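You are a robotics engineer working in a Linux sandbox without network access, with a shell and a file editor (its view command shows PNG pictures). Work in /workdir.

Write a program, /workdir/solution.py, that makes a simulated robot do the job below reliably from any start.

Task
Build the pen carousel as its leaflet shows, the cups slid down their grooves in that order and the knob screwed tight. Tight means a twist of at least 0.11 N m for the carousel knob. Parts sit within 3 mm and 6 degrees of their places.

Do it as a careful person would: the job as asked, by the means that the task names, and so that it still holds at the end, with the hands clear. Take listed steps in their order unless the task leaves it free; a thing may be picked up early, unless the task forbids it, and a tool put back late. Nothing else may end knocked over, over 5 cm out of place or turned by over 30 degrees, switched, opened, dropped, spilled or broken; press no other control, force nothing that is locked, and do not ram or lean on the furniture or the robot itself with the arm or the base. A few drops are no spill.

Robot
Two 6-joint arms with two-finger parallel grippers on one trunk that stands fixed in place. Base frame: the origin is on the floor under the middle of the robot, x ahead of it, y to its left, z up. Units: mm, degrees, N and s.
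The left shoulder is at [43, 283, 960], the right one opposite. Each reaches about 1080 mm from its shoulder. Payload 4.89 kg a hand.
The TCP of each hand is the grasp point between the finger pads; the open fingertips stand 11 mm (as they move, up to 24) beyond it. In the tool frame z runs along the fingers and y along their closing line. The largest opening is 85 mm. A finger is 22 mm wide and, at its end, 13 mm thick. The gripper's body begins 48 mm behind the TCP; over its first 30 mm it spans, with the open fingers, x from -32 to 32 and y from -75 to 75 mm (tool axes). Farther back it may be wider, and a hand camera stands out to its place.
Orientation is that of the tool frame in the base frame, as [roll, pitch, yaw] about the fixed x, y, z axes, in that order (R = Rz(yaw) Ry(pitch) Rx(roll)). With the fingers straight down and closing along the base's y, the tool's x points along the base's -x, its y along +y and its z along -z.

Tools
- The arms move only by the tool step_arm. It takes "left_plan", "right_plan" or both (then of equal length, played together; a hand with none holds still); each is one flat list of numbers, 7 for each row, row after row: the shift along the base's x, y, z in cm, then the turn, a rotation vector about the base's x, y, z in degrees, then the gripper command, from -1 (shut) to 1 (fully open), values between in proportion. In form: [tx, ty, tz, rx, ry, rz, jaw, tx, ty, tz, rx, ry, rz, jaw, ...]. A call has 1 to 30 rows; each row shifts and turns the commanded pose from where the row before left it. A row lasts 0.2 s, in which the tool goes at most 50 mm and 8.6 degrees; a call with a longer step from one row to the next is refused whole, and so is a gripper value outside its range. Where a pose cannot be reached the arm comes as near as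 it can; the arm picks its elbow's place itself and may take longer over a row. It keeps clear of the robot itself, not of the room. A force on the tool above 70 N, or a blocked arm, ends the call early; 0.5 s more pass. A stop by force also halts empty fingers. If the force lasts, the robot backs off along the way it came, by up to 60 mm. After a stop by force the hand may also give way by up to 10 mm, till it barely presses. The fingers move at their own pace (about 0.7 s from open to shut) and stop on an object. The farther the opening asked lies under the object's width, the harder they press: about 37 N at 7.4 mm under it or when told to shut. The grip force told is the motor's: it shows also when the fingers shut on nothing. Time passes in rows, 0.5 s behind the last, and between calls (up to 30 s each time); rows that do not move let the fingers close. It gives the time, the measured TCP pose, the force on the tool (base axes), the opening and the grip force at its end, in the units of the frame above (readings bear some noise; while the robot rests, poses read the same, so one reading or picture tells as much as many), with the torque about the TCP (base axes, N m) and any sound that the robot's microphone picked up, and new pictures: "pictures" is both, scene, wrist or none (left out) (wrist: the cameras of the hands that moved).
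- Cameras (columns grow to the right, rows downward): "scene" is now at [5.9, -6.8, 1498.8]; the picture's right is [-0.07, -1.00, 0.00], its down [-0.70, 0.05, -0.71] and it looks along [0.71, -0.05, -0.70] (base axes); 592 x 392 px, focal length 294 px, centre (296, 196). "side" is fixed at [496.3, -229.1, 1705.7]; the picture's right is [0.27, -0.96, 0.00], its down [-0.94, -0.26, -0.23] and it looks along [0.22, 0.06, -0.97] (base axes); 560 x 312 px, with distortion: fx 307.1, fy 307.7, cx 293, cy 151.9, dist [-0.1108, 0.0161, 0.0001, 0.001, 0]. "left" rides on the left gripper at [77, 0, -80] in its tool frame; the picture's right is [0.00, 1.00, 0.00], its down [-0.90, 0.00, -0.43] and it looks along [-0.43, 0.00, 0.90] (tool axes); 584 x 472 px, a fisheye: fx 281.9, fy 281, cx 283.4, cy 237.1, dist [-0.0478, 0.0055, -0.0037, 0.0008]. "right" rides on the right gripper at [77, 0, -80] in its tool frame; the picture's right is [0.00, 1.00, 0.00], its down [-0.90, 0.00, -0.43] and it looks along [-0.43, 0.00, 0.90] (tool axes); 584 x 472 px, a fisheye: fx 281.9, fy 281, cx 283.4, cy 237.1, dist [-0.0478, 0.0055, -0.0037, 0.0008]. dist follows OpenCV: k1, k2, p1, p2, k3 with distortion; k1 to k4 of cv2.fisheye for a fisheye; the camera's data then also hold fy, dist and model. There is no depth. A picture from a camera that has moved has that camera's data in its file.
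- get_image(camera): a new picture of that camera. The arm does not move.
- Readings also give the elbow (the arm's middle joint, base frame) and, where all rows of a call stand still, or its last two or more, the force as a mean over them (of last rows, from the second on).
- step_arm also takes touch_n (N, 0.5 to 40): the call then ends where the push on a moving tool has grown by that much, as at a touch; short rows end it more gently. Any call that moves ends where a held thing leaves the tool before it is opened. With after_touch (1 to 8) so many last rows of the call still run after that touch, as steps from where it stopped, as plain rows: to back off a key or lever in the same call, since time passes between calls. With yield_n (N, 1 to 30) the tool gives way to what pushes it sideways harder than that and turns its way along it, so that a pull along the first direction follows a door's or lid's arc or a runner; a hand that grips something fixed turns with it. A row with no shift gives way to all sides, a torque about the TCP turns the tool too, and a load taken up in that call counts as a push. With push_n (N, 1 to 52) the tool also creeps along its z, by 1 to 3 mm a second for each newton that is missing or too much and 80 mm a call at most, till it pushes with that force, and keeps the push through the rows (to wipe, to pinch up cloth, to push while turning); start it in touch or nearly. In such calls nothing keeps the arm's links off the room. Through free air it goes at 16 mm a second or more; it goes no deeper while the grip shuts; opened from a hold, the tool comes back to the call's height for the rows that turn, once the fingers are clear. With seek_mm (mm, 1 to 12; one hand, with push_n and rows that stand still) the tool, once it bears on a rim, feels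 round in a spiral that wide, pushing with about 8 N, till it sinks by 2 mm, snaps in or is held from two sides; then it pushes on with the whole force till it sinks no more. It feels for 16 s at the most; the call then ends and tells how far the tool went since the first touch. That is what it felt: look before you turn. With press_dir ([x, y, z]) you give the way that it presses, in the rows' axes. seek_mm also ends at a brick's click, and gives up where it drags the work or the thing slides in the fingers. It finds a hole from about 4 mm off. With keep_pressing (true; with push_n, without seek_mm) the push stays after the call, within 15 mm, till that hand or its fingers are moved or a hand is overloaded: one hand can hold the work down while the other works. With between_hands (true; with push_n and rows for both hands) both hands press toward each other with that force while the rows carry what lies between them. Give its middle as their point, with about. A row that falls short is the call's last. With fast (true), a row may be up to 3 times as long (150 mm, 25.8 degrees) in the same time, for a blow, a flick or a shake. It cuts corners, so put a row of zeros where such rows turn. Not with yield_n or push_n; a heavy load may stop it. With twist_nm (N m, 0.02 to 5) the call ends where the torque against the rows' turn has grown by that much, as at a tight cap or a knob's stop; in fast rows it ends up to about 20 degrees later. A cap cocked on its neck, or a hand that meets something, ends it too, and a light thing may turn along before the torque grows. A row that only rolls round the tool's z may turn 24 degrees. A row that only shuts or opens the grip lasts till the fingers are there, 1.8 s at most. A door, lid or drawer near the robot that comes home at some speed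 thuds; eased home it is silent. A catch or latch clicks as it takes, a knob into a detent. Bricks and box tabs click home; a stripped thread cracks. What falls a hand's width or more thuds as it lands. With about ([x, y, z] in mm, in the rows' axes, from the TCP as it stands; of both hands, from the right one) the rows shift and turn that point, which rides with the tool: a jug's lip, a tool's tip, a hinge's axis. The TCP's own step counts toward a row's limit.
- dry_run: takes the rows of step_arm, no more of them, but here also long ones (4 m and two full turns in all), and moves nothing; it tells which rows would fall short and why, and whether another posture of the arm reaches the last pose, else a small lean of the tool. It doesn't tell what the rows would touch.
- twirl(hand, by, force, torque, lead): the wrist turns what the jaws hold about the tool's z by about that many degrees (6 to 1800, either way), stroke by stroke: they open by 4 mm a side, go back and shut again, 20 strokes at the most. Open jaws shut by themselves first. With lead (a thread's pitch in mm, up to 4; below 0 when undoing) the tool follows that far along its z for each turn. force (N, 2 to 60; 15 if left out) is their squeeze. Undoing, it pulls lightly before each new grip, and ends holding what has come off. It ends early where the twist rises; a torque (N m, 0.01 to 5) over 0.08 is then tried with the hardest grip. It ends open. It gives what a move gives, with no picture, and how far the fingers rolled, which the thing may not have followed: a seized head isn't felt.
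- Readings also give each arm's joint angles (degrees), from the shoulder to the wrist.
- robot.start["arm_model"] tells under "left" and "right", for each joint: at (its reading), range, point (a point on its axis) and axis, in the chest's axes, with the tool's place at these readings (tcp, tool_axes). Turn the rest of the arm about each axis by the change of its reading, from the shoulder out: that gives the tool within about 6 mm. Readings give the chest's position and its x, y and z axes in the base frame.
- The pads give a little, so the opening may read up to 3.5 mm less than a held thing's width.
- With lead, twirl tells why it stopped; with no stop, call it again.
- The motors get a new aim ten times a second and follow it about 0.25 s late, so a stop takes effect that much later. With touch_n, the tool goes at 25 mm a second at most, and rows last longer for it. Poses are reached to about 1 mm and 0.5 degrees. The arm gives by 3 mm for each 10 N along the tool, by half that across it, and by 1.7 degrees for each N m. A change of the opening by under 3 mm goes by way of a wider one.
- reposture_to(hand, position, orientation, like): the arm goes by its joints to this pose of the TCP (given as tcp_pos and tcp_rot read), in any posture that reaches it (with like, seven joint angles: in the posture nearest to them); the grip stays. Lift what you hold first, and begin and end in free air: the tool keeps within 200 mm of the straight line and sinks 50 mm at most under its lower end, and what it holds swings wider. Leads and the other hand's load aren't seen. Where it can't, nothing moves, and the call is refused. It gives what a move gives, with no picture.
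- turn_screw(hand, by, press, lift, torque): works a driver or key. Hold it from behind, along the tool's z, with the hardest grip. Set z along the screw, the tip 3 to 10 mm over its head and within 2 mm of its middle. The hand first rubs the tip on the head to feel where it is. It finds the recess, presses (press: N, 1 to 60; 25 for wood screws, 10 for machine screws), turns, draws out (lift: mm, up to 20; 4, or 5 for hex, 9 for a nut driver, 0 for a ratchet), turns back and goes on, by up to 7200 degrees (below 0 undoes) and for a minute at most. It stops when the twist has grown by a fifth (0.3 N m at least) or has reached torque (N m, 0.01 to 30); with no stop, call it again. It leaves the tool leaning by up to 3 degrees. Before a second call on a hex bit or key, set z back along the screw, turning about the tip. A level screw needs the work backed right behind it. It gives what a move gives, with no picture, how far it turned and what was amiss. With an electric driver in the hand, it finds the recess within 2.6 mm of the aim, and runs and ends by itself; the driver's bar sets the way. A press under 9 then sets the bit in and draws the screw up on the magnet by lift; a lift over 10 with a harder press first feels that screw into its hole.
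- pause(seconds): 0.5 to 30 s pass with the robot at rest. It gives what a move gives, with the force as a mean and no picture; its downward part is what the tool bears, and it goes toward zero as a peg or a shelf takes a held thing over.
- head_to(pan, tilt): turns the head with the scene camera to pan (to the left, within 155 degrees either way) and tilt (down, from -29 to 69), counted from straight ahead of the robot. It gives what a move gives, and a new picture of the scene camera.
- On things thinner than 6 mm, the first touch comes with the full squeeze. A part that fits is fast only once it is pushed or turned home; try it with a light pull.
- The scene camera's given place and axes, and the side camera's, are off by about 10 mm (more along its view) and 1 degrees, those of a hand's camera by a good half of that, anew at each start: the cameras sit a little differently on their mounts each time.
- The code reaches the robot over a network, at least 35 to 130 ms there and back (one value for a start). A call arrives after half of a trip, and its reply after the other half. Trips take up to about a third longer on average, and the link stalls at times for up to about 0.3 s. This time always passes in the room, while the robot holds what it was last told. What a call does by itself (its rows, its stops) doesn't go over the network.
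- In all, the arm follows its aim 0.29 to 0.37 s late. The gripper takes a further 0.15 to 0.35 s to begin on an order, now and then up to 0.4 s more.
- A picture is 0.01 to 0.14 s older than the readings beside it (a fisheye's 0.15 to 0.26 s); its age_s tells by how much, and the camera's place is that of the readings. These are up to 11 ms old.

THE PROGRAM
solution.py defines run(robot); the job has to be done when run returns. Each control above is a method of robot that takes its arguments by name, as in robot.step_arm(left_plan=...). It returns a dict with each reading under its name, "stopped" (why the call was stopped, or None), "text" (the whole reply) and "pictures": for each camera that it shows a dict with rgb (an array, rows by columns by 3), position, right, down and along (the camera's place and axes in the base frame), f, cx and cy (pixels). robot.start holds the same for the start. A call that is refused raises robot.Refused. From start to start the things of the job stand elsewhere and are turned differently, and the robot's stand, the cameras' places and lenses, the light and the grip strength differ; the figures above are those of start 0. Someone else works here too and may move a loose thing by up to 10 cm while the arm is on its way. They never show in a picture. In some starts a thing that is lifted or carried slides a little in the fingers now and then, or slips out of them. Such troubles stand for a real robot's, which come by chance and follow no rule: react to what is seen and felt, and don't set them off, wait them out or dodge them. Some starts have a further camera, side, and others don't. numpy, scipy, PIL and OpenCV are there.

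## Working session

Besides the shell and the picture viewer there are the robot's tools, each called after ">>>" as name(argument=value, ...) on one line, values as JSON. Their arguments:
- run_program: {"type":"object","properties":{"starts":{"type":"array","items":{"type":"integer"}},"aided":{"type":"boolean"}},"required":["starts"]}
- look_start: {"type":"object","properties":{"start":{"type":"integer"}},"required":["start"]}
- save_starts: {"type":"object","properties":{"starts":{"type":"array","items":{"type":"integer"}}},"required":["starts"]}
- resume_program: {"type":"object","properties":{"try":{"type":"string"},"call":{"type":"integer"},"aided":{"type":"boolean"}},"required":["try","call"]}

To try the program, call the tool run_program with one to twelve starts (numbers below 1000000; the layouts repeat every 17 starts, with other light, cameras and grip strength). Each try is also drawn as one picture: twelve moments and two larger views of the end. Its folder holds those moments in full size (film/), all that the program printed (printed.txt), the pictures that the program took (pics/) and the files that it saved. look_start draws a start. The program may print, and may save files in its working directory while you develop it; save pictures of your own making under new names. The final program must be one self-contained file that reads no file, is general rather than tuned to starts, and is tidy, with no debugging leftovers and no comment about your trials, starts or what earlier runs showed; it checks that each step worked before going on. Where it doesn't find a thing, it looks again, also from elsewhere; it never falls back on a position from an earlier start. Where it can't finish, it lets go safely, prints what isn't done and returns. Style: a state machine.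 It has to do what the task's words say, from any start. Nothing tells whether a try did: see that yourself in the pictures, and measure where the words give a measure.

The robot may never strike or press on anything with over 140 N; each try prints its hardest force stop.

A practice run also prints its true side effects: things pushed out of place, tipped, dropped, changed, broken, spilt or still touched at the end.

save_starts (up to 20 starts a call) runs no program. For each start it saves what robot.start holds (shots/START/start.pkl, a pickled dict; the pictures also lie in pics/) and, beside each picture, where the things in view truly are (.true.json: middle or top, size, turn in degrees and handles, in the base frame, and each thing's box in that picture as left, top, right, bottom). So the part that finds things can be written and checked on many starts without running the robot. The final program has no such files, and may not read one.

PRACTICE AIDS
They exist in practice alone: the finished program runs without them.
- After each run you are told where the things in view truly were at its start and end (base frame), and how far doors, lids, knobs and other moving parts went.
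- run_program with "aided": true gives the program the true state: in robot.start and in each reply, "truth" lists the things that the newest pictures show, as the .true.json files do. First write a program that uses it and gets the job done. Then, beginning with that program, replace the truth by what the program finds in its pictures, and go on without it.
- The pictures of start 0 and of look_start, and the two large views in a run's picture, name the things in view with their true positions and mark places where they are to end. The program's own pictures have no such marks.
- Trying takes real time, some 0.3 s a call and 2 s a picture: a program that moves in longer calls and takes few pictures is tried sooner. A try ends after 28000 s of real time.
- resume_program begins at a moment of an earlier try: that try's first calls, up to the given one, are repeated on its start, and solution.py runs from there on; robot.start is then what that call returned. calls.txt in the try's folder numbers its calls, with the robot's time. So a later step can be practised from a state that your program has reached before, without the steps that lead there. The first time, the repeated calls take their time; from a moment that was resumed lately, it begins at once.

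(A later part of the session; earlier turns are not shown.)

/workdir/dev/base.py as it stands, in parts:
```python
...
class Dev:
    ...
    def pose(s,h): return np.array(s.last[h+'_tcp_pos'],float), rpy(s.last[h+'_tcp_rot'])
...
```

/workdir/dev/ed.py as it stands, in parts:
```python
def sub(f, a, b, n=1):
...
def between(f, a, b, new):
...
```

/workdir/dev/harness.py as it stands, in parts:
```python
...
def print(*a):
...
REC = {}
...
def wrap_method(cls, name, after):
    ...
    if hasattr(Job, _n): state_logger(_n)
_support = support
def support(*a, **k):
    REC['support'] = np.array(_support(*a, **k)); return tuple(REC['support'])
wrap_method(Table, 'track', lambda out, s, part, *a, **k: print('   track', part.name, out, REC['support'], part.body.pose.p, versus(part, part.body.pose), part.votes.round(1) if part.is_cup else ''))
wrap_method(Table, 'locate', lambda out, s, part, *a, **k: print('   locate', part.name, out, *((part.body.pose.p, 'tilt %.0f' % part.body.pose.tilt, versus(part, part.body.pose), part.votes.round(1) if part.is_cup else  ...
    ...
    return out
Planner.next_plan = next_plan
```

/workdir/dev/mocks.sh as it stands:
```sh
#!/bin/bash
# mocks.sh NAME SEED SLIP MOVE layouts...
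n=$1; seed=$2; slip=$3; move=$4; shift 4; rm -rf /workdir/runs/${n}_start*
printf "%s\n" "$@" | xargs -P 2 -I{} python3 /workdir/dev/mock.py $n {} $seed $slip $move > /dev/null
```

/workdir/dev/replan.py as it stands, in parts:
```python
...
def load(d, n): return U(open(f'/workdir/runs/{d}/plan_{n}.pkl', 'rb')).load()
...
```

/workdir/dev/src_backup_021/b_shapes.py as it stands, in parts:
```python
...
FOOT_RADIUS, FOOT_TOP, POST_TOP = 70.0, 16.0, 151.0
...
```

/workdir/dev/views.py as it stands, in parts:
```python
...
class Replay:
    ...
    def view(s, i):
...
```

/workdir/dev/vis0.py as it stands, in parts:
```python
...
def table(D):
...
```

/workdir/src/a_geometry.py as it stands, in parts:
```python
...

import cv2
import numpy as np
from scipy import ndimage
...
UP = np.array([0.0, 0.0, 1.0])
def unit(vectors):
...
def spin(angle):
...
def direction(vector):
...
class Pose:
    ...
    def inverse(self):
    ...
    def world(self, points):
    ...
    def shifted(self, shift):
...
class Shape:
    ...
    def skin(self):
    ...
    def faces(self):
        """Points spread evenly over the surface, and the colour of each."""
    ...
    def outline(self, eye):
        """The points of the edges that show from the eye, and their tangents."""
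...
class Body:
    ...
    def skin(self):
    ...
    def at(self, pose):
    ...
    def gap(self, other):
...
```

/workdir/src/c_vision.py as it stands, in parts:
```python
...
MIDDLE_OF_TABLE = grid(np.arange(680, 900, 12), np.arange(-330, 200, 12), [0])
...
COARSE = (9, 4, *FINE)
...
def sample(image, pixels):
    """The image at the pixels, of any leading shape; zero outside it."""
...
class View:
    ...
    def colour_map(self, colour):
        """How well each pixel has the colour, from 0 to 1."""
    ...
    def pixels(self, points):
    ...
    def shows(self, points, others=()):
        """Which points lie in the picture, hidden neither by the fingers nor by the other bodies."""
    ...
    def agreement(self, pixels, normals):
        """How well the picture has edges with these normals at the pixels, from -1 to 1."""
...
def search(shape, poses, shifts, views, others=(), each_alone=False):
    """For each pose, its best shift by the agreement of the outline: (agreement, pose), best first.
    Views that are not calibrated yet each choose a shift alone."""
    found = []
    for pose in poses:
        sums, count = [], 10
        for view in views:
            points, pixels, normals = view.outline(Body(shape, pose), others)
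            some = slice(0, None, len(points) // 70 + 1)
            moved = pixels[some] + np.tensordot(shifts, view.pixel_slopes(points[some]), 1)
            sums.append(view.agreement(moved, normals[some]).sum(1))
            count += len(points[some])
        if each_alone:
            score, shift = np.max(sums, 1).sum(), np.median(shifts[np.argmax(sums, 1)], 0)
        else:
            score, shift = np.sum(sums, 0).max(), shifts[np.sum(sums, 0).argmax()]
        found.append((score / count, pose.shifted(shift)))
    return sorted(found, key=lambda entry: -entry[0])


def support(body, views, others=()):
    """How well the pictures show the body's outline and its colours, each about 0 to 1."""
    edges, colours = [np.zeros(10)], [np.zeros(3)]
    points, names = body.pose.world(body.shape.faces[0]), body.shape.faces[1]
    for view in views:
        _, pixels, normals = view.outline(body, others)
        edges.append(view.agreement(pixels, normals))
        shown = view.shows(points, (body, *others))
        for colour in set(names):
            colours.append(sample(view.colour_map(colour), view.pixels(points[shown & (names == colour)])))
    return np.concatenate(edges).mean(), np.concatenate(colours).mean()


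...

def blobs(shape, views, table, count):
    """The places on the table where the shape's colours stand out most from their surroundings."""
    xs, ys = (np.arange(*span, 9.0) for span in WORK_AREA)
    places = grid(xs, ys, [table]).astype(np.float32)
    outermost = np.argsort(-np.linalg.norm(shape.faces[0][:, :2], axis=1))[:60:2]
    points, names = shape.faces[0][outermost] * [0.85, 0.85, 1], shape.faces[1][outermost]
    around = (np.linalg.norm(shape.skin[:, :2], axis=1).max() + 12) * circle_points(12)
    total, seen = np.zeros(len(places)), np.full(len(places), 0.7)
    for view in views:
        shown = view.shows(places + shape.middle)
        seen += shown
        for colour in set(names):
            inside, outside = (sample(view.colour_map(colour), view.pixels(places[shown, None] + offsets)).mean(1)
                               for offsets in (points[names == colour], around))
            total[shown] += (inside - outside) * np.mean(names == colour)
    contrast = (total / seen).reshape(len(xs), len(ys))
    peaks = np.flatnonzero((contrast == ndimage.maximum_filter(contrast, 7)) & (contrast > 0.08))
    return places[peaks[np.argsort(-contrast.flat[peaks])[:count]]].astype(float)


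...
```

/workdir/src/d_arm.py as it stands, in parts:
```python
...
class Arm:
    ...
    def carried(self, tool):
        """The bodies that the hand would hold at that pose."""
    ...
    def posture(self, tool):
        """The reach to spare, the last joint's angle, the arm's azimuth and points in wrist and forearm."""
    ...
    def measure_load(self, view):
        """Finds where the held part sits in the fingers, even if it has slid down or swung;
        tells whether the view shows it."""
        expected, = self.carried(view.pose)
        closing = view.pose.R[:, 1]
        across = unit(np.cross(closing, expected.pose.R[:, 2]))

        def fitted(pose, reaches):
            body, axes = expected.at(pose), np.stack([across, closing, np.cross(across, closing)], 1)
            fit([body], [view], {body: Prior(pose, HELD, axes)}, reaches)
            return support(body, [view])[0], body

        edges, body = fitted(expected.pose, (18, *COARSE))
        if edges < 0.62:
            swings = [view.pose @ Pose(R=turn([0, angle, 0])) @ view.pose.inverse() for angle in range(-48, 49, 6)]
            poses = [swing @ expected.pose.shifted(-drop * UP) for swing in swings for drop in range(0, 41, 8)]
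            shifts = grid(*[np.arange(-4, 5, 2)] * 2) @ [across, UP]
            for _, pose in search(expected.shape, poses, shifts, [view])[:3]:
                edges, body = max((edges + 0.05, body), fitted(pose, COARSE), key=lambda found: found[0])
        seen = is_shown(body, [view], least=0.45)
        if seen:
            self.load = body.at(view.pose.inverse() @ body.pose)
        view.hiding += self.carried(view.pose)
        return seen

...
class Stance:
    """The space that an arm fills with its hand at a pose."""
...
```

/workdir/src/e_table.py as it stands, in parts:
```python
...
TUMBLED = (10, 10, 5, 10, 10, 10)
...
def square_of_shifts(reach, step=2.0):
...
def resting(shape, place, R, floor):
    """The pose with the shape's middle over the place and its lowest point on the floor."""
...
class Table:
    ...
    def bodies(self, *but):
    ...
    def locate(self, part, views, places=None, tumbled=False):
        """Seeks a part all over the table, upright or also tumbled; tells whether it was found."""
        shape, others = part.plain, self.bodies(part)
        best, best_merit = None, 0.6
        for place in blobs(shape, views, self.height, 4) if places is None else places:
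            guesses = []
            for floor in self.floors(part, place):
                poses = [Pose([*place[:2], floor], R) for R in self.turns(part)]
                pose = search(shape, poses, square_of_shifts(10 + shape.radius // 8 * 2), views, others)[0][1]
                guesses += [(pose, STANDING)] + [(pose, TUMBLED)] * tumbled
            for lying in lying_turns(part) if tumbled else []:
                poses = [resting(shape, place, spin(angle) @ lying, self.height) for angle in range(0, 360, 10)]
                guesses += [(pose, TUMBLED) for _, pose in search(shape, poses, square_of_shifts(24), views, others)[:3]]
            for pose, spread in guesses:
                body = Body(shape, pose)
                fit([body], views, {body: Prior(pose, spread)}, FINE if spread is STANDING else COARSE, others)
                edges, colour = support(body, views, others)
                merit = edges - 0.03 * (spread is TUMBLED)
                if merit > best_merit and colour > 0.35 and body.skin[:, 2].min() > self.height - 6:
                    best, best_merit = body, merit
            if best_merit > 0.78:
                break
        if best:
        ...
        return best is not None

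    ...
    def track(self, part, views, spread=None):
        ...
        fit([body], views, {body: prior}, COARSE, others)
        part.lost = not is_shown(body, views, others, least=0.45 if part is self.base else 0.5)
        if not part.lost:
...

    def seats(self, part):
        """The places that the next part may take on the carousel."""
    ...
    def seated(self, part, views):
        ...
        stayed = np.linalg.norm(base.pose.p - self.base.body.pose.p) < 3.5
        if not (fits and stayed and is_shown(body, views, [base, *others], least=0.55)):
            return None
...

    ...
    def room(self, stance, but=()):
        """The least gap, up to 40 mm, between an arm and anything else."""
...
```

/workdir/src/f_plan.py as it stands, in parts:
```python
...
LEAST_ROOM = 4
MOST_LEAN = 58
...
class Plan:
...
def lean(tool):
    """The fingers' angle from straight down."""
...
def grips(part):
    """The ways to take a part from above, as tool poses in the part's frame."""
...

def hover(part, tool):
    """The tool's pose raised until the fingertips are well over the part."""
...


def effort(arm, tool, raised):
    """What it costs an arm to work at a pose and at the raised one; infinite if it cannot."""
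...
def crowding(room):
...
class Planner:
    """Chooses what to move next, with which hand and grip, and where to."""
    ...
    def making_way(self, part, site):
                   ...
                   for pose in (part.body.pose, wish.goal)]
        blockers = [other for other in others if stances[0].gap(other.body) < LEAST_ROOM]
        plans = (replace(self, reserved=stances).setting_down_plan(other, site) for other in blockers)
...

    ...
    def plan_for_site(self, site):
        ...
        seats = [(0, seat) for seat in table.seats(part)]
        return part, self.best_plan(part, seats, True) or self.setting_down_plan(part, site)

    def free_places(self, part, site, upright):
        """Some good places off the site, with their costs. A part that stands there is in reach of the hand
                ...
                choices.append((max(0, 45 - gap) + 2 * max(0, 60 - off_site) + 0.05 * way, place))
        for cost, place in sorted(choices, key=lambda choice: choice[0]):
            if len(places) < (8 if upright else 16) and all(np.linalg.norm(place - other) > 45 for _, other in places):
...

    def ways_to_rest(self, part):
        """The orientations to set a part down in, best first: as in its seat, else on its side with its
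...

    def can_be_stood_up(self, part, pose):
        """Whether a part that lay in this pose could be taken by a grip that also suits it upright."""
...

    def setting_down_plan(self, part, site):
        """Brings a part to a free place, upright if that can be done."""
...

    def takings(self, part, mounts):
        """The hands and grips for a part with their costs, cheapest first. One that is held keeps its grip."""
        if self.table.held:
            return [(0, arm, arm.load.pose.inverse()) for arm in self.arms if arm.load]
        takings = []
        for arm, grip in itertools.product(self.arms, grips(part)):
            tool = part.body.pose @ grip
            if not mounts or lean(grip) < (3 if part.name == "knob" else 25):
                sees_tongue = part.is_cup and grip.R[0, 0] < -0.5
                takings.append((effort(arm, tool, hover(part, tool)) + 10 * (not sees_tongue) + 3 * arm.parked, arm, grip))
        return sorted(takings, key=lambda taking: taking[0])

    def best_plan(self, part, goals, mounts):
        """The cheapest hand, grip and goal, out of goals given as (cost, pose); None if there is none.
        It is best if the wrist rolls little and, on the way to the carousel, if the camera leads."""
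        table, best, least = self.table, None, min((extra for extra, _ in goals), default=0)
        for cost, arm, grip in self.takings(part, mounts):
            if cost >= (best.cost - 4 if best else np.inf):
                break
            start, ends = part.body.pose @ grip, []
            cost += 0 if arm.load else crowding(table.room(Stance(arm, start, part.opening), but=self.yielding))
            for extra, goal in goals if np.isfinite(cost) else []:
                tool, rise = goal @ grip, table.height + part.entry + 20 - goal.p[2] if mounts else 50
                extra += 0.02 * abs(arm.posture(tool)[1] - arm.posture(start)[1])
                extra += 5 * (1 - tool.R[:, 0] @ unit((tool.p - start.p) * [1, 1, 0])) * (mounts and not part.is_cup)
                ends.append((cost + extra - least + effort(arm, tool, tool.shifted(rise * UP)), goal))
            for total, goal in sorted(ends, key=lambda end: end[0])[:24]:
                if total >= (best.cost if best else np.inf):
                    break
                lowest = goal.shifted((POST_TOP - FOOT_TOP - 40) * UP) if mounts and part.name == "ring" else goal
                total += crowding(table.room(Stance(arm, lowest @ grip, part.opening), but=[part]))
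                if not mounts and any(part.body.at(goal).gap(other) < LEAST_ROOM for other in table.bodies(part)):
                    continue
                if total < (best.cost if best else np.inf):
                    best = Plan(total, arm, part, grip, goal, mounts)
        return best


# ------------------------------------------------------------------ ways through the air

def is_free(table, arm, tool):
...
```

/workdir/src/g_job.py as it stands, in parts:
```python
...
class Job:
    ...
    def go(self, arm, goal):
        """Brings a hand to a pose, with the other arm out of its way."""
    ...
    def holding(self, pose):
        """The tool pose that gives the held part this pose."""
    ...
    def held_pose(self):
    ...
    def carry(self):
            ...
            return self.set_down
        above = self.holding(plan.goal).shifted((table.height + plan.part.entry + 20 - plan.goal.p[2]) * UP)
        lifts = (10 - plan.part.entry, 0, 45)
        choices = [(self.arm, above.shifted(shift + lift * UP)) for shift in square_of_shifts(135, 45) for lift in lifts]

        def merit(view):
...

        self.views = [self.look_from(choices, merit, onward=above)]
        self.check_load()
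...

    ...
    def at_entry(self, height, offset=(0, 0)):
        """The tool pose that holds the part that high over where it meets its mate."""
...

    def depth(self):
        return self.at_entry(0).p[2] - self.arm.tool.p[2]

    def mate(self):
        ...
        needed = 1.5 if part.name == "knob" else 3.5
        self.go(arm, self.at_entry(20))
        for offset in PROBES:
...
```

```bash
cd /workdir && time FAST=1 timeout 570 dev/mocks.sh f1 1 0.2 0.3 0 1 2 3 4 5 6 7; python3 dev/judge.py f1 | cut -c1-150 | grep -v "MOCK slide"
```

```text
== f1_start17 END t=611 calls  RESULT ok
   0 MOCK moved foot [669. -97. 730.]
   44 MOCK moved ring [680.  90. 730.]
   44 The ring is not where it was.
   152 plan right teal cup mounts=False cost 40 lean 12->12 roll 65->83 from [905. -82. 730.] to [ 888. -101.  730.] cpu 1.8
   179 MOCK teal cup fell 44 to [853. -78. 730.] tilt 0
   179 carry: the held thing left the tool
== f1_start18 END t=613 calls  RESULT ok
   0 MOCK moved foot [731. -74. 730.]
   0 MOCK moved foot [736.  12. 730.]
   95 MOCK moved red cup [ 660. -318.  730.]
   95 The red cup is not where it was.
   214 MOCK knob fell 171 to [763. 119. 746.] tilt 90
   214 carry: the held thing left the tool
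   219 plan left knob mounts=False cost 154 lean 47->45 roll 117->17 from [763. 119. 746.] to [756. 172. 730.] cpu 3.6
   234 MOCK touch hand-table [739. 169. 754.]
== f1_start19 END t=817 calls  RESULT ok
   0 MOCK moved foot [684. -62. 730.]
   44 MOCK moved ring [ 712. -220.  730.]
   44 The ring is not where it was.
   101 plan right red cup mounts=False cost 26 lean 0->0 roll -102->2 from [ 666. -270.  730.] to [ 720. -287.  730.] cpu 1.2
   131 MOCK red cup fell 44 to [ 787. -176.  755.] tilt 90
   131 carry: the held thing left the tool
   135 plan right red cup mounts=False cost 36 lean 0->0 roll 49->-28 from [ 787. -176.  755.] to [830. 109. 755.] cpu 9.9
   154 plan left red cup mounts=False cost 139 lean 45->45 roll 13->37 from [830. 109. 755.] to [782.  98. 730.] cpu 3.9
   227 MOCK moved teal cup [ 848. -108.  730.]
   227 The teal cup is not where it was.
   285 plan right knob mounts=False cost 62 lean 12->12 roll 13->16 from [682.  63. 730.] to [696. 100. 730.] cpu 11.7
   296 MOCK knob fell 46 to [699. 100. 730.] tilt 0
   296 carry: the held thing left the tool
   310 MOCK knob fell 150 to [746.  15. 755.] tilt 180
   310 carry: the held thing left the tool
   315 plan right foot mounts=False cost 23 lean 0->0 roll -77->-72 from [684. -62. 730.] to [ 684. -128.  730.] cpu 207.0
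   334 plan left knob mounts=False cost 175 lean 33->57 roll -154->-117 from [746.  15. 755.] to [686.  68. 746.] cpu 44.1
   350 MOCK touch hand-table [684.  66. 752.]
   356 plan left knob mounts=False cost 142 lean 45->45 roll 37->30 from [686.  68. 746.] to [696.  76. 730.] cpu 9.6
== f1_start20 END t=579 calls  RESULT ok
   0 MOCK moved foot [650. -71. 730.]
   44 MOCK moved ring [592. 114. 730.]
   44 The ring is not where it was.
   62 MOCK ring fell 171 to [600.  34. 730.] tilt 0
   62 mate: the held thing left the tool
   119 MOCK moved red cup [ 791. -334.  730.]
   119 MOCK moved red cup [ 848. -314.  730.]
   119 The red cup is not where it was.
   200 MOCK moved blue cup [ 732. -288.  730.]
   200 The blue cup is not where it was.
== f1_start21 END t=660 calls  RESULT ok
   0 MOCK moved foot [655. -33. 730.]
   157 MOCK teal cup fell 104 to [ 832. -353.  755.] tilt 90
   157 carry: the held thing left the tool
   161 plan right teal cup mounts=False cost 105 lean 45->45 roll -19->-79 from [ 832. -353.  755.] to [ 791. -335.  730.] cpu 2.2
   213 MOCK blue cup fell 42 to [747. -45. 755.] tilt 90
   213 carry: the held thing left the tool
   217 plan right blue cup mounts=False cost 149 lean 33->57 roll -35->70 from [747. -45. 755.] to [831. -69. 730.] cpu 2.2
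   276 MOCK knob fell 52 to [871.  98. 730.] tilt 0
   276 carry: the held thing left the tool
== f1_start22 END t=591 calls  RESULT ok
   44 MOCK moved ring [678.  -4. 730.]
   44 The ring is not where it was.
   137 MOCK yellow cup fell 104 to [ 819. -173.  730.] tilt 0
   137 carry: the held thing left the tool
   143 MOCK moved yellow cup [ 887. -159.  730.]
   143 The yellow cup is not where it was.
   234 MOCK knob fell 152 to [695.  59. 730.] tilt 0
   234 carry: the held thing left the tool
== f1_start23 END t=854 calls  RESULT ok
   0 plan right foot mounts=False cost 21 lean 0->0 roll -72->-71 from [ 842. -115.  730.] to [ 828. -140.  730.] cpu 1.3
   63 MOCK moved ring [717. 106. 730.]
   63 The ring is not where it was.
   94 MOCK moved turntable [882.  26. 730.]
   94 MOCK moved turntable [907.  92. 730.]
   94 MOCK moved turntable [885.  43. 730.]
   94 The turntable is not where it was.
   216 MOCK blue cup fell 56 to [ 829. -261.  755.] tilt 90
   216 carry: the held thing left the tool
   219 plan right foot mounts=False cost 23 lean 0->0 roll 49->45 from [ 828. -140.  730.] to [804. -80. 730.] cpu 14.6
   238 plan right blue cup mounts=False cost 115 lean 45->45 roll 161->-16 from [ 829. -261.  755.] to [ 807. -261.  730.] cpu 3.6
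   272 MOCK blue cup fell 152 to [ 788. -196.  730.] tilt 0
   272 mate: the held thing left the tool
   276 plan right blue cup mounts=False cost 51 lean 12->12 roll 127->-18 from [ 788. -196.  730.] to [ 795. -261.  730.] cpu 1.8
   285 MOCK blue cup fell 56 to [ 769. -222.  794.] tilt 180
   285 carry: the held thing left the tool
   288 plan right blue cup mounts=False cost 139 lean 55->35 roll 94->-2 from [ 769. -222.  794.] to [ 776. -251.  755.] cpu 32.5
   317 MOCK blue cup fell 32 to [ 732. -256.  794.] tilt 180
   317 carry: the held thing left the tool
   320 plan right blue cup mounts=False cost 133 lean 45->45 roll -6->168 from [ 732. -256.  794.] to [ 762. -271.  755.] cpu 10.5
   348 MOCK blue cup fell 32 to [ 738. -284.  755.] tilt 90
   348 carry: the held thing left the tool
   351 plan right blue cup mounts=False cost 29 lean 0->0 roll -90->-3 from [ 738. -284.  755.] to [ 776. -251.  755.] cpu 11.6
== f1_start24 END t=635 calls  RESULT ok
   0 MOCK moved foot [693. -88. 730.]
   0 plan right blue cup mounts=False cost 12 lean 0->0 roll 57->-31 from [612.  -2. 730.] to [627.  76. 730.] cpu 0.7
   44 MOCK moved blue cup [690.  32. 730.]
   44 The blue cup is not where it was.
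   49 plan right blue cup mounts=False cost 12 lean 0->0 roll 57->-31 from [690.  32. 730.] to [639.  88. 730.] cpu 0.6
   137 MOCK red cup fell 152 to [ 807. -122.  730.] tilt 0
   137 mate: the held thing left the tool
   206 MOCK teal cup fell 153 to [ 773. -164.  730.] tilt 0
   206 mate: the held thing left the tool
real	6m43.300s
user	13m4.593s
sys	0m4.675s
```

```bash
cd /workdir && PYTHONPATH=dev python3 - <<'E'
from ed import *
f='f_plan.py'
between(f,'    def can_be_stood_up','    def takings','''    def raisable(self, part, goals):
        """Those goals, all lying alike, from which a hand could take the part by a grip that suits it upright too."""
        def lying(pose):
            return replace(part, body=part.body.at(pose))

        def suits(part):
            tools = [part.body.pose @ grip for grip in useful]
            return any(effort(arm, tool, hover(part, tool)) < MOST_LEAN + 10
                       and self.table.room(Stance(arm, tool, part.opening), but=[original]) > LEAST_ROOM + 3
                       for tool in tools for arm in self.arms)

        original = part
        useful = [grip for _, pose in goals[:1] for grip in grips(lying(pose))
                  if max(lean(grip), lean(pose @ grip)) < MOST_LEAN]
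        return [(cost, pose) for cost, pose in goals if suits(lying(pose))]

    def setting_down_plan(self, part, site):
        """Brings a part to a free place, upright if that can be done."""
        for R in self.ways_to_rest(part):
            upright = R[2, 2] > 0.9
            goals = [(cost + 0.3 * abs(angle) * part.is_cup, resting(part.body.shape, place, spin(angle) @ R, place[2]))
                     for cost, place in self.free_places(part, site, upright) for angle in range(-180, 180, 20)]
            if goals and (plan := self.best_plan(part, goals if upright else self.raisable(part, goals), False)):
                return plan
        return None

''')
between(f,'    def raisable','    def setting_down_plan','''    def raisable(self, part, goals):
        """Those goals, all lying alike, from which a hand could take the part by a grip that suits it upright too."""
        lying = replace(part, body=part.body.at(goals[0][1]))
        useful = [grip for grip in grips(lying) if max(lean(grip), lean(lying.body.pose @ grip)) < MOST_LEAN]

        def suits(arm, tool):
            return (effort(arm, tool, hover(lying, tool)) < MOST_LEAN + 10
                    and self.table.room(Stance(arm, tool, lying.opening), but=[part]) > LEAST_ROOM + 3)

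        return [(cost, pose) for cost, pose in goals
                if any(suits(arm, pose @ grip) for grip in useful for arm in self.arms)]

''')
g='g_job.py'
sub(g,'''        above = self.holding(plan.goal).shifted((table.height + plan.part.entry + 20 - plan.goal.p[2]) * UP)
        lifts = (10 - plan.part.entry, 0, 45)
        choices = [(self.arm, above.shifted(shift + lift * UP)) for shift in square_of_shifts(135, 45) for lift in lifts]
''','''        gate, lifts = self.gate(), (10 - plan.part.entry, 0, 45)
        choices = [(self.arm, gate.shifted(shift + lift * UP)) for shift in square_of_shifts(135, 45) for lift in lifts]
''')
sub(g,'onward=above','onward=gate')
sub(g,'''    def depth(self):''','''    def gate(self):
        """Where the way through the air ends: over the post or, clear of the neighbours, before the groove."""
        return self.at_entry(20, (16 * self.plan.part.is_cup, 0))

    def depth(self):''')
sub(g,'self.go(arm, self.at_entry(20))','self.go(arm, self.gate())')
sub('/workdir/dev/harness.py',"Planner.next_plan = next_plan\n","""Planner.next_plan = next_plan
wrap_method(Job, 'look_from', lambda out, s, *a, **k: s.arm.load and print('   vantage load at', s.held_pose().p.round(), 'goal', s.plan.goal.p.round(), 'from', s.plan.part.body.pose.p.round()))
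""")
E
./build.sh; time timeout 570 dev/mocks.sh m1 1 0 0.3 3 6; python3 dev/judge.py m1 | cut -c1-150; grep -h "track foot" runs/m1_*/trace.txt | cut -c1-130
```

```text
1900 solution.py
== m1_start20 END t=777 calls  RESULT ('FAILED'
   0 MOCK moved foot [ 655. -103.  730.]
   0 plan right knob mounts=False cost 34 lean 0->0 roll 117->127 from [850. -27. 729.] to [ 648. -200.  729.] cpu 15.8
   72 vantage load at [731. -15. 901.] goal [730. -60. 745.] from [650.  62. 729.]
   72 The carousel is not where it was.
   77 plan right ring mounts=False cost 8 lean 0->0 roll 99->101 from [730. -15. 901.] to [804. -20. 729.] cpu 0.5
   87 plan right yellow cup mounts=False cost 19 lean 0->0 roll -105->15 from [ 736. -198.  729.] to [ 795. -223.  729.] cpu 1.2
   106 plan right knob mounts=False cost 25 lean 0->0 roll -83->-84 from [ 647. -199.  729.] to [648.  64. 729.] cpu 2.9
   135 vantage load at [745. -11. 899.] goal [ 656. -102.  745.] from [804. -20. 729.]
   161 vantage load at [791. -12. 899.] goal [ 655. -102.  753.] from [794. 136. 729.]
   161 carry: the turntable does not sit in the fingers as it did
   166 plan left turntable mounts=False cost 0 lean 0->0 roll 82->91 from [791. -12. 899.] to [792.  76. 729.] cpu 0.2
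   174 seated turntable False [0.88 0.77] [-0.02 -0.03  0.07 -0.02  0.04  0.  ]
   182 vantage load at [790. -13. 900.] goal [ 655. -102.  753.] from [792.  77. 729.]
   182 carry: the turntable does not sit in the fingers as it did
   187 plan left turntable mounts=False cost 0 lean 0->0 roll 82->91 from [790. -13. 900.] to [792.  76. 729.] cpu 0.1
   195 seated turntable False [0.87 0.77] [-0.03 -0.02  0.04 -0.05  0.02  0.  ]
   203 vantage load at [791. -12. 900.] goal [ 655. -102.  753.] from [791.  76. 729.]
   203 carry: the turntable does not sit in the fingers as it did
   208 plan left turntable mounts=False cost 0 lean 0->0 roll 82->91 from [791. -12. 900.] to [792.  76. 729.] cpu 0.2
   216 seated turntable False [0.87 0.77] [-0.04 -0.02 -0.01 -0.07  0.01  0.  ]
   224 vantage load at [790. -13. 900.] goal [ 655. -102.  753.] from [792.  77. 729.]
   224 carry: the turntable does not sit in the fingers as it did
   229 plan left turntable mounts=False cost 0 lean 1->0 roll 82->91 from [790. -13. 900.] to [792.  76. 729.] cpu 0.2
   237 seated turntable False [0.87 0.78] [-0.04 -0.02  0.07 -0.06  0.01  0.  ]
   246 vantage load at [791. -12. 900.] goal [ 655. -102.  753.] from [792.  76. 729.]
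   246 carry: the turntable does not sit in the fingers as it did
   251 plan left turntable mounts=False cost 0 lean 0->0 roll 82->91 from [791. -12. 900.] to [792.  76. 729.] cpu 0.2
   259 seated turntable False [0.87 0.77] [-0.03 -0.03  0.14 -0.03  0.03  0.  ]
   268 vantage load at [790. -12. 900.] goal [ 655. -102.  753.] from [792.  76. 729.]
   268 carry: the turntable does not sit in the fingers as it did
   273 plan left turntable mounts=False cost 0 lean 0->0 roll 82->91 from [790. -12. 900.] to [792.  76. 729.] cpu 0.2
   281 seated turntable False [0.87 0.77] [ 0.05  0.03 -4.43 -0.3   0.21  0.  ]
   290 vantage load at [790. -12. 900.] goal [ 655. -102.  753.] from [792.  76. 729.]
   290 carry: the turntable does not sit in the fingers as it did
   295 plan left turntable mounts=False cost 0 lean 0->0 roll 82->91 from [790. -12. 900.] to [792.  76. 729.] cpu 0.2
   303 seated turntable False [0.87 0.77] [ 0.07 -0.09  0.78  0.24  0.13  0.  ]
   312 vantage load at [790. -13. 899.] goal [ 655. -102.  753.] from [792.  76. 729.]
   312 carry: the turntable does not sit in the fingers as it did
   317 plan left turntable mounts=False cost 0 lean 0->0 roll 82->91 from [790. -13. 899.] to [792.  76. 729.] cpu 0.2
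   325 seated turntable False [0.87 0.77] [-0.01 -0.05  0.03 -0.02  0.06  0.  ]
   334 vantage load at [791. -13. 900.] goal [ 655. -102.  753.] from [792.  76. 729.]
   334 carry: the turntable does not sit in the fingers as it did
   339 plan left turntable mounts=False cost 0 lean 0->0 roll 82->91 from [791. -13. 900.] to [792.  76. 729.] cpu 0.2
   347 seated turntable False [0.87 0.77] [ 0.03 -0.08  0.85  0.13  0.05  0.  ]
   355 vantage load at [791. -13. 900.] goal [ 655. -102.  753.] from [792.  76. 729.]
   355 carry: the turntable does not sit in the fingers as it did
   360 plan left turntable mounts=False cost 0 lean 0->0 roll 82->91 from [791. -13. 900.] to [792.  76. 729.] cpu 0.2
   368 seated turntable False [0.88 0.77] [ 0.04 -0.06  1.    0.18  0.07 -0.  ]
   377 vantage load at [791. -12. 900.] goal [ 655. -102.  753.] from [792.  76. 729.]
   377 carry: the turntable does not sit in the fingers as it did
   382 plan left turntable mounts=False cost 0 lean 0->0 roll 82->91 from [791. -12. 900.] to [792.  76. 729.] cpu 0.1
   390 seated turntable False [0.87 0.77] [-0.02 -0.04  0.07 -0.03  0.04  0.  ]
   399 vantage load at [791. -13. 899.] goal [ 655. -102.  753.] from [792.  76. 729.]
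   399 carry: the turntable does not sit in the fingers as it did
   404 plan left turntable mounts=False cost 0 lean 0->0 roll 82->91 from [791. -13. 899.] to [792.  76. 729.] cpu 0.2
   412 seated turntable False [0.87 0.77] [ 0.02  0.07 -4.39 -0.36  0.14  0.  ]
   421 vantage load at [791. -13. 900.] goal [ 655. -102.  753.] from [792.  76. 729.]
   421 carry: the turntable does not sit in the fingers as it did
   426 plan left turntable mounts=False cost 0 lean 0->0 roll 82->91 from [791. -13. 900.] to [792.  76. 729.] cpu 0.3
   434 seated turntable False [0.87 0.77] [ 0.05 -0.03  0.62  0.17  0.05  0.  ]
   442 vantage load at [791. -13. 900.] goal [ 655. -102.  753.] from [792.  76. 729.]
   442 carry: the turntable does not sit in the fingers as it did
   447 plan left turntable mounts=False cost 0 lean 0->0 roll 82->91 from [791. -13. 900.] to [792.  76. 729.] cpu 0.2
   455 seated turntable False [0.87 0.77] [-0.01 -0.03  0.01 -0.02  0.05  0.  ]
   464 vantage load at [791. -13. 899.] goal [ 655. -102.  753.] from [792.  76. 729.]
   464 carry: the turntable does not sit in the fingers as it did
   469 plan left turntable mounts=False cost 0 lean 0->0 roll 82->91 from [791. -13. 899.] to [792.  76. 729.] cpu 0.2
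   477 seated turntable False [0.87 0.76] [-0.02 -0.03  0.06 -0.03  0.04  0.  ]
   486 vantage load at [791. -13. 899.] goal [ 655. -102.  753.] from [792.  76. 729.]
   486 carry: the turntable does not sit in the fingers as it did
   491 plan left turntable mounts=False cost 0 lean 0->0 roll 82->91 from [791. -13. 899.] to [792.  76. 729.] cpu 0.2
   499 seated turntable False [0.87 0.77] [-0.01 -0.03  0.02 -0.02  0.05  0.  ]
   510 vantage load at [791. -12. 900.] goal [ 655. -102.  753.] from [792.  76. 729.]
   510 carry: the turntable does not sit in the fingers as it did
   515 plan left turntable mounts=False cost 0 lean 0->0 roll 82->91 from [791. -12. 900.] to [792.  76. 729.] cpu 0.2
   523 seated turntable False [0.87 0.77] [ 0.05 -0.07  1.    0.2   0.07  0.  ]
   532 vantage load at [791. -12. 900.] goal [ 655. -102.  753.] from [792.  76. 729.]
   532 carry: the turntable does not sit in the fingers as it did
   537 plan left turntable mounts=False cost 0 lean 0->0 roll 82->91 from [791. -12. 900.] to [792.  76. 729.] cpu 0.1
   545 seated turntable False [0.87 0.77] [ 0.03  0.06 -4.1  -0.29  0.19  0.  ]
   553 vantage load at [790. -12. 900.] goal [ 655. -102.  753.] from [792.  76. 729.]
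   553 carry: the turntable does not sit in the fingers as it did
   558 plan left turntable mounts=False cost 0 lean 0->0 roll 82->91 from [790. -12. 900.] to [792.  76. 729.] cpu 0.3
   566 seated turntable False [0.87 0.77] [ 0.03 -0.07  0.37  0.12  0.09  0.  ]
   575 vantage load at [791. -12. 899.] goal [ 655. -102.  753.] from [792.  76. 729.]
   575 carry: the turntable does not sit in the fingers as it did
   575 Not done: the turntable is not in its place.
   575 RESULT ('FAILED', ['ring'], False, [0, 351, 321, 219])
   probes ring:7.7 examine 0
== m1_start23 END t=1117 calls RESULT ('FAILED'
   0 plan right yellow cup mounts=False cost 36 lean 0->0 roll -96->73 from [ 709. -117.  730.] to [ 843. -321.  730.] cpu 2.2
   62 plan right foot mounts=False cost 21 lean 0->0 roll -42->-43 from [ 842. -115.  730.] to [ 816. -104.  730.] cpu 1.0
   92 vantage load at [816. -59. 900.] goal [ 815. -104.  745.] from [726.  42. 730.]
   106 plan left turntable mounts=True cost 70 lean 12->12 roll 4->-3 from [918.  68. 730.] to [ 816. -104.  754.] cpu 1.4
   108 MOCK moved turntable [939. 116. 730.]
   108 The turntable is not where it was.
   115 plan left turntable mounts=True cost 67 lean 12->12 roll -10->-3 from [939. 116. 730.] to [ 816. -104.  754.] cpu 1.2
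   125 vantage load at [906.  32. 759.] goal [ 816. -104.  754.] from [939. 116. 729.]
   142 plan right red cup mounts=False cost 27 lean 0->0 roll 50->-97 from [ 789. -372.  730.] to [ 795. -381.  730.] cpu 0.7
   413 seated red cup False [0.9  0.89] [ 0.01 -0.   -0.    0.    0.02 -0.1 ]
   413 plan right red cup mounts=False cost 21 lean 0->0 roll -97->-97 from [ 795. -381.  730.] to [ 795. -381.  730.] cpu 0.6
   710 seated red cup False [0.9  0.88] [-0.12  0.   -2.45  0.09  0.2  -0.65]
   710 plan right red cup mounts=False cost 21 lean 0->0 roll -98->-97 from [ 795. -381.  730.] to [ 795. -381.  730.] cpu 0.6
   807 Not done: the red cup is not in its place.
   807 RESULT ('FAILED', ['ring', 'turntable'], False, [0, 355, 216, 264])
   probes ring:7.9 turn:7.3 examine 0
   track foot False [0.01 0.44] [730.01 -59.94 729.42] ERR [74.7 42.6 -0.6] yaw 0.0 tilt 0.0/0 
   track foot False [0.01 0.44] [730.01 -59.94 729.42] ERR [74.7 42.6 -0.6] yaw 0.0 tilt 0.0/0 
   track foot True [0.83 0.94] [ 655.89 -102.53  728.69] ERR [ 0.4 -0.1 -1.3] yaw 0.0 tilt 0.1/0 
   track foot True [0.88 0.96] [ 655.76 -102.56  728.6 ] ERR [ 0.4 -0.1 -1.4] yaw 0.0 tilt 0.1/0 
   track foot True [0.89 0.94] [ 841.36 -115.2   729.39] ERR [-0.6 -0.2 -0.6] yaw 0.0 tilt 0.1/0 
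   track foot True [0.89 0.94] [ 815.2  -103.82  729.47] ERR [-0.3 -0.1 -0.5] yaw 0.0 tilt 0.1/0 
   track foot True [0.86 0.93] [ 815.7  -103.68  728.89] ERR [ 0.1 -0.  -1.1] yaw 0.0 tilt 0.0/0 
   track foot True [0.9  0.95] [ 815.77 -103.68  728.99] ERR [ 0.2 -0.  -1. ] yaw 0.0 tilt 0.0/0 
   track foot True [0.89 0.89] [ 816.08 -103.51  729.64] ERR [ 0.4  0.2 -0.4] yaw 0.0 tilt 0.1/0 
   track foot True [0.89 0.89] [ 816.08 -103.51  729.64] ERR [ 0.4  0.2 -0.4] yaw 0.0 tilt 0.1/0 
real	4m39.749s
user	7m27.371s
sys	0m15.499s
```

```bash
cd /workdir && grep -m3 -A0 "load False\|load True.*w 21" runs/m1_start20/trace.txt | cut -c1-200; ls runs/m1_start23/ | head -5; sed -n '/^\[142/,/^\[175/p' runs/m1_start23/trace.txt | cut -c1-170 | head -24
```

```text
   load False [0.88 0.18] at [ 0.15  0.04 99.  ] step [ 0.38  0.32  0.44 -0.01 -0.01 -0.  ] w 21.0 ERR [-0.3 -0.3 -1.5] yaw 0.1 tilt 0.0/0
--
   load True [0.88 0.77] at [-0.33 -0.15 98.58] step [ 0.3   0.42  0.42 -0.01 -0.02 -0.03] w 21.0 ERR [ 0.   0.2 -1.1] yaw 0.1 tilt 0.0/0
--
   load False [0.87 0.12] at [-0.31  0.02 98.89] step [-0.16 -0.49  0.01  0.03 -0.02  0.05] w 21.0 ERR [ 0.4  0.5 -0.8] yaw 0.1 tilt 0.0/0
log.pkl
plan_144.pkl
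plan_165.pkl
plan_183.pkl
plan_200.pkl
[142 t=213] seek left ['turntable']
   seated turntable True [0.87 0.83] [ 0.01 -0.   -0.06 -0.01 -0.02 -0.  ]
The turntable is in its place.
   plan right red cup mounts=False cost 27 lean 0->0 roll 50->-97 from [ 789. -372.  730.] to [ 795. -381.  730.] cpu 0.7
[144 t=214] approach left red cup
   track red cup True [0.93 0.87] [ 789.04 -372.86  729.95] ERR [ 0.1 -0.1 -0.1] yaw 0.2 tilt 0.0/0 [ 0.8 -0.4 -0.8 -0.7 -2.6 -2.7 -3.7 -2.7]
[151 t=227] take right red cup
   # 152 step_arm 5  [789.2, -373.0, 829.6] F [0, 0, 0] M [0, 0, 0] 
[154 t=232] carry right red cup
[157 t=240] set_down right red cup
   load True [0.92 0.9 ] at [ 0.24 -0.15 99.57] step [ 0.29  0.17 -0.02  0.03 -0.02  0.03] w 49.5 ERR [0.2 0.6 0.2] yaw 0.2 tilt 0.1/0
   # 160 step_arm 5  [794.3, -381.4, 839.5] F [0, 0, 0] M [0, 0, 0] depth 74.3
   # 161 step_arm 4 STOP [794.6, -381.2, 829.5] F [0, 0, 0] M [0, 0, 0] depth 84.3
[163 t=249] seek right ['red cup']
   seated red cup False [0. 0.] [0. 0. 0. 0. 0. 0.]
   track red cup True [0.93 0.88] [ 795.07 -381.26  730.04] ERR [-0.1 -0.   0. ] yaw 0.3 tilt 0.1/0 [ 0.8 -0.4 -0.8 -1.  -3.9 -3.9 -5.  -3.6]
   plan right red cup mounts=False cost 21 lean 0->0 roll 83->83 from [ 795. -381.  730.] to [ 795. -381.  730.] cpu 0.7
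[165 t=249] approach right red cup
   track red cup True [0.92 0.88] [ 795.07 -381.24  730.29] ERR [-0.   0.1  0.3] yaw 0.0 tilt 0.1/0 [ 0.8 -0.8 -0.8 -1.  -5.2 -4.8 -6.3 -4.9]
[169 t=257] take right red cup
   # 170 step_arm 5  [795.6, -381.1, 829.6] F [0, 0, 0] M [0, 0, 0] 
[172 t=262] carry right red cup
[175 t=266] set_down right red cup
```

```bash
cd /workdir && cat > /tmp/s2.py <<'E'
P=Planner(table,arms); part=table.loose[0]
print([(p.name,p.body.pose.p.round()) for p in table.parts], direction(table.base.body.pose.R[:,0]), direction(part.body.pose.R[:,0]))
for cost,arm,grip in P.takings(part,True)[:8]:
    st=part.body.pose@grip
    print(arm.name,round(cost,1),'lean',round(lean(grip)),'room',round(table.room(Stance(arm,st,part.opening))))
    for seat in table.seats(part):
        t=seat@grip
        print('    ',seat.p.round(),round(effort(arm,t,t.shifted((table.height+part.entry+20-seat.p[2])*UP)),1),round(table.room(Stance(arm,t,part.opening),but=[part]),1),[round(Stance(arm,t,part.opening).gap(b)) for b in table.bodies()])
E
python3 dev/replan.py m1_start23 165 /tmp/s2.py 2>&1 | head -24
```

```text
[('foot', array([ 816., -104.,  730.])), ('red cup', array([ 795., -381.,  730.])), ('yellow cup', array([ 843., -321.,  730.])), ('teal cup', array([ 892., -257.,  730.])), ('blue cup', array([ 799., -256.,  730.])), ('knob', array([797., 118., 730.]))] -14.763607983313603 -14.700182174014147
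right 0.1 lean 0 room 1
     [ 865. -117.  759.] 0.1 25.7 [26, 40, 40, 40, 40, 40]
     [829. -55. 759.] 0.1 25.7 [26, 40, 40, 40, 40, 40]
     [767. -91. 759.] 6.1 25.7 [26, 40, 40, 40, 40, 40]
     [ 803. -153.  759.] 0.1 25.7 [26, 40, 40, 40, 40, 40]
right 10.0 lean 0 room 9
     [ 865. -117.  759.] 0.1 -6.8 [-7, 40, 40, 40, 40, 40]
     [829. -55. 759.] 5.8 -6.8 [-7, 40, 40, 40, 40, 40]
     [767. -91. 759.] 0.1 -6.8 [-7, 40, 40, 40, 40, 40]
     [ 803. -153.  759.] 0.1 -6.8 [-7, 40, 40, 40, 40, 40]
right 10.1 lean 0 room 9
     [ 865. -117.  759.] 0.1 -6.8 [-7, 40, 40, 40, 40, 40]
     [829. -55. 759.] 0.1 -6.8 [-7, 40, 40, 40, 40, 40]
     [767. -91. 759.] 0.2 -6.8 [-7, 40, 40, 40, 40, 40]
     [ 803. -153.  759.] 7.2 -6.8 [-7, 40, 40, 40, 40, 40]
right 12.0 lean 12 room 1
     [ 865. -117.  759.] inf 28.0 [28, 40, 40, 40, 40, 40]
     [829. -55. 759.] 22.3 28.0 [28, 40, 40, 40, 40, 40]
     [767. -91. 759.] 17.7 28.0 [28, 40, 40, 40, 40, 40]
     [ 803. -153.  759.] 12.1 28.0 [28, 40, 40, 40, 40, 40]
right 14.4 lean 12 room 1
     [ 865. -117.  759.] 14.3 15.3 [15, 40, 40, 40, 40, 40]
     [829. -55. 759.] 14.4 15.3 [15, 40, 40, 40, 40, 40]
```

```bash
cd /workdir && cat > /tmp/t2.py <<'E'
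exec(open('/workdir/dev/views.py').read())
for d in ['020_start3','020_start10','020_start15']:
    R=Replay(d); out={'left':[],'right':[]}
    for i in R.shots:
        v=R.view(i); points = MIDDLE_OF_TABLE + v.table * UP
        c = sample(v.image, v.pixels(points[v.shows(points)])); n=len(c)
        c = c[np.ptp(c, axis=1) < 0.25 * c.max(1, initial=1)]
        out[R.arm.name].append('%d'%(np.median(c,0).mean() if len(c)>20 else -1))
    for k in out: print(d,k,' '.join(out[k]))
E
python3 /tmp/t2.py
```

```text
020_start3 left 128 129 120 113 129 131 117 156 142
020_start3 right 117 107 123 100 111 109 83 95 118 108 106 117 109 122 118 123 114 111 116 116 118 119 116 117 113 121 136 138 111 127 109 109 126 108
020_start10 left 138 143 137 147 130
020_start10 right 160 131 147 129 128 132 126 123 139 130 124 131 133 146 145 144 119 137 140 125 132 126 143 130 127 139 149 128 123 136 132 143 128 142 132 125 144 139 132 145
020_start15 left 125 112 125 142 119 118 126 142 126 128
020_start15 right 122 118 116 109 106 105 110 107 117 93 103 109 102 95 104 129 76 106 108 116 126 117 120 116 128 115 116 114 113 122 105 114 113 114 108 128 111 113 116 114 129 112 117 96
```

```bash
cd /workdir && PYTHONPATH=dev python3 - <<'E'
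from ed import *
between('c_vision.py','def support(','def blobs(','''def edge_support(body, views, others=()):
    """How well the pictures show the body's outline, from about 0 to 1."""
    return np.concatenate([np.zeros(10), *(view.agreement(*view.outline(body, others)[1:]) for view in views)]).mean()


def colour_support(body, views, others=()):
    """How well the pictures show the body's colours, from 0 to 1."""
    points, names, matches = body.pose.world(body.shape.faces[0]), body.shape.faces[1], [np.zeros(3)]
    for view in views:
        shown = view.shows(points, (body, *others))
        for colour in set(names):
            matches.append(sample(view.colour_map(colour), view.pixels(points[shown & (names == colour)])))
    return np.concatenate(matches).mean()


def is_shown(body, views, others, least):
    return edge_support(body, views, others) > least and colour_support(body, views, others) > 0.25


''')
sub('d_arm.py','return support(body, [view])[0], body','return edge_support(body, [view]), body')
sub('d_arm.py','''            for _, pose in search(expected.shape, poses, shifts, [view])[:3]:
                edges, body = max((edges + 0.05, body), fitted(pose, COARSE), key=lambda found: found[0])
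        seen = is_shown(body, [view], least=0.45)
        if seen:
            self.load = body.at(view.pose.inverse() @ body.pose)
        view.hiding += self.carried(view.pose)
''','''            fits = [fitted(pose, COARSE) for _, pose in search(expected.shape, poses, shifts, [view])[:3]]
            edges, body = max((edges, body), *(found for found in fits if found[0] > edges + 0.05), key=itemgetter(0))
        view.hiding.append(body)
        seen = edges > 0.45 and colour_support(body, [view]) > 0.25
        if seen:
            self.load = body.at(view.pose.inverse() @ body.pose)
''')
sub('d_arm.py','max((edges, body), *(found for found in fits if found[0] > edges + 0.05), key=itemgetter(0))','max([(edges, body), *(found for found in fits if found[0] > edges + 0.05)], key=itemgetter(0))')
sub('a_geometry.py','\nimport cv2','from operator import itemgetter\n\nimport cv2')
sub('e_table.py','''                edges, colour = support(body, views, others)
                merit = edges - 0.03 * (spread is TUMBLED)
                if merit > best_merit and colour > 0.35 and body.skin[:, 2].min() > self.height - 6:
                    best, best_merit = body, merit
''','''                merit = edge_support(body, views, others) - 0.03 * (spread is TUMBLED)
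                possible = body.skin[:, 2].min() > self.height - 6
                if merit > best_merit and possible and colour_support(body, views, others) > 0.35:
                    best, best_merit = body, merit
''')
sub('e_table.py','least=0.55','0.55'); sub('e_table.py','least=0.45 if','0.45 if')
between('/workdir/dev/harness.py','_support = support','wrap_method(Table, \'track\'','''_es, _cs = edge_support, colour_support
REC['support'] = np.zeros(2)
def edge_support(*a, **k):
    REC['support'] = np.array([_es(*a, **k), -1]); return REC['support'][0]
def colour_support(*a, **k):
    REC['support'][1] = _cs(*a, **k); return REC['support'][1]
''')
f='f_plan.py'
between(f,'    def raisable','    def takings','''    def leads_on(self, part, goals):
        """Those of the goals, all tilted alike, from which a hand can go on: to stand the part up or to mount it."""
        moved = replace(part, body=part.body.at(goals[0][1]))
        pairs = [(arm, grip) for arm in self.arms for grip in grips(moved)]
        if moved.body.pose.tilt > 45:
            useful = [(arm, grip) for arm, grip in pairs if max(lean(grip), lean(moved.body.pose @ grip)) < MOST_LEAN]
        else:
            seats = [(0, seat) for seat in self.table.seats(part)[:4]]
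            useful = [(arm, grip) for arm, grip in pairs[::1 if part.is_cup else 3]
                      if suits_mounting(part, grip) and self.best_goal(moved, arm, grip, seats, True)]

        def suits(arm, tool):
            return (effort(arm, tool, hover(moved, tool)) < MOST_LEAN + 10
                    and self.table.room(Stance(arm, tool, moved.opening), but=[part]) > LEAST_ROOM + 3)

        return [(cost, pose) for cost, pose in goals if any(suits(arm, pose @ grip) for arm, grip in useful)]

    def setting_down_plan(self, part, site, to_mount=False):
        """Brings a part to a free place, upright if that can be done."""
        for R in self.ways_to_rest(part):
            upright = R[2, 2] > 0.9
            goals = [(cost + 0.3 * abs(angle) * part.is_cup, resting(part.body.shape, place, spin(angle) @ R, place[2]))
                     for cost, place in self.free_places(part, site, upright) for angle in range(-180, 180, 20)]
            if goals and (to_mount or not upright):
                goals = self.leads_on(part, goals)
            if plan := self.best_plan(part, goals, False):
                return plan
        return None

''')
between(f,'    def takings','# ------------------------------------------------------------------ ways through','''    def takings(self, part, mounts):
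        """The hands and grips for a part with their costs, cheapest first. One that is held keeps its grip."""
        if self.table.held:
            return [(0, arm, arm.load.pose.inverse()) for arm in self.arms if arm.load]
        takings = []
        for arm, grip in itertools.product(self.arms, grips(part)):
            tool, sees_tongue = part.body.pose @ grip, part.is_cup and grip.R[0, 0] < -0.5
            if not mounts or suits_mounting(part, grip):
                takings.append((effort(arm, tool, hover(part, tool)) + 10 * (not sees_tongue) + 3 * arm.parked, arm, grip))
        return sorted(takings, key=itemgetter(0))

    def best_goal(self, part, arm, grip, goals, mounts, limit=np.inf):
        """The cheapest of the goals (cost, pose) for a hand and its grip, if any costs less than the limit.
        It is best if the wrist rolls little and, on the way to the carousel, if the camera leads."""
        table, start, best, ends = self.table, part.body.pose @ grip, None, []
        least, roll = min(goals, key=itemgetter(0))[0], arm.posture(start)[1]
        for cost, goal in goals:
            tool, rise = goal @ grip, table.height + part.entry + 20 - goal.p[2] if mounts else 50
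            cost += effort(arm, tool, tool.shifted(rise * UP)) + 0.02 * abs(arm.posture(tool)[1] - roll) - least
            cost += 5 * (1 - tool.R[:, 0] @ unit((tool.p - start.p) * [1, 1, 0])) * (mounts and not part.is_cup)
            ends.append((cost, goal))
        absent = [other for other in table.parts if other.name == part.name or mounts and other in self.yielding]
        for cost, goal in sorted(ends, key=itemgetter(0))[:24]:
            if cost >= limit:
                break
            lowest = goal.shifted((POST_TOP - FOOT_TOP - 40) * UP) if mounts and part.name == "ring" else goal
            cost += crowding(table.room(Stance(arm, lowest @ grip, part.opening), but=absent))
            if cost < limit and (mounts or all(part.body.at(goal).gap(o) > LEAST_ROOM for o in table.bodies(*absent))):
                best, limit = (cost, goal), cost
        return best

    def best_plan(self, part, goals, mounts):
        """The cheapest hand, grip and goal; None if there is none."""
        best = None
        for cost, arm, grip in self.takings(part, mounts) if goals else []:
            limit = best.cost if best else np.inf
            if cost >= limit - 4:
                break
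            if not arm.load:
                cost += crowding(self.table.room(Stance(arm, part.body.pose @ grip, part.opening), but=self.yielding))
            if cost < limit and (end := self.best_goal(part, arm, grip, goals, mounts, limit - cost)):
                best = Plan(cost + end[0], arm, part, grip, end[1], mounts)
        return best


''')
sub(f,'''def hover(''','''def suits_mounting(part, grip):
    """The knob is turned by the wrist, which has to stand in line with it."""
    return lean(grip) < (3 if part.name == "knob" else 25)


def hover(''')
sub(f,'self.best_plan(part, seats, True) or self.setting_down_plan(part, site)','self.best_plan(part, seats, True) or self.setting_down_plan(part, site, to_mount=True)')
sub(f,"if stances[0].gap(other.body) < LEAST_ROOM]","if min(stance.gap(other.body) for stance in stances) < LEAST_ROOM]")
sub(f,"sorted(choices, key=lambda choice: choice[0])","sorted(choices, key=itemgetter(0))")
sub('e_table.py','''key=lambda entry: -entry[0])''','''key=itemgetter(0), reverse=True)''') if False else None
sub('c_vision.py','''key=lambda entry: -entry[0])''','''key=itemgetter(0), reverse=True)''')
E
./build.sh; python3 dev/replan.py m1_start23 165;  python3 dev/replan.py m1_start23 144
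```

```text
1924 solution.py
red cup right red cup False cost 21 lean 0->0 [ 795.1 -381.3  730. ] tilt 0 -> [ 795.  -379.7  729.9] tilt 0 dir 0
1.9 s
red cup right red cup False cost 26 lean 0->0 [ 788.9 -372.3  729.9] tilt 0 -> [ 795.  -379.7  729.9] tilt 0 dir 0
1.7 s
```

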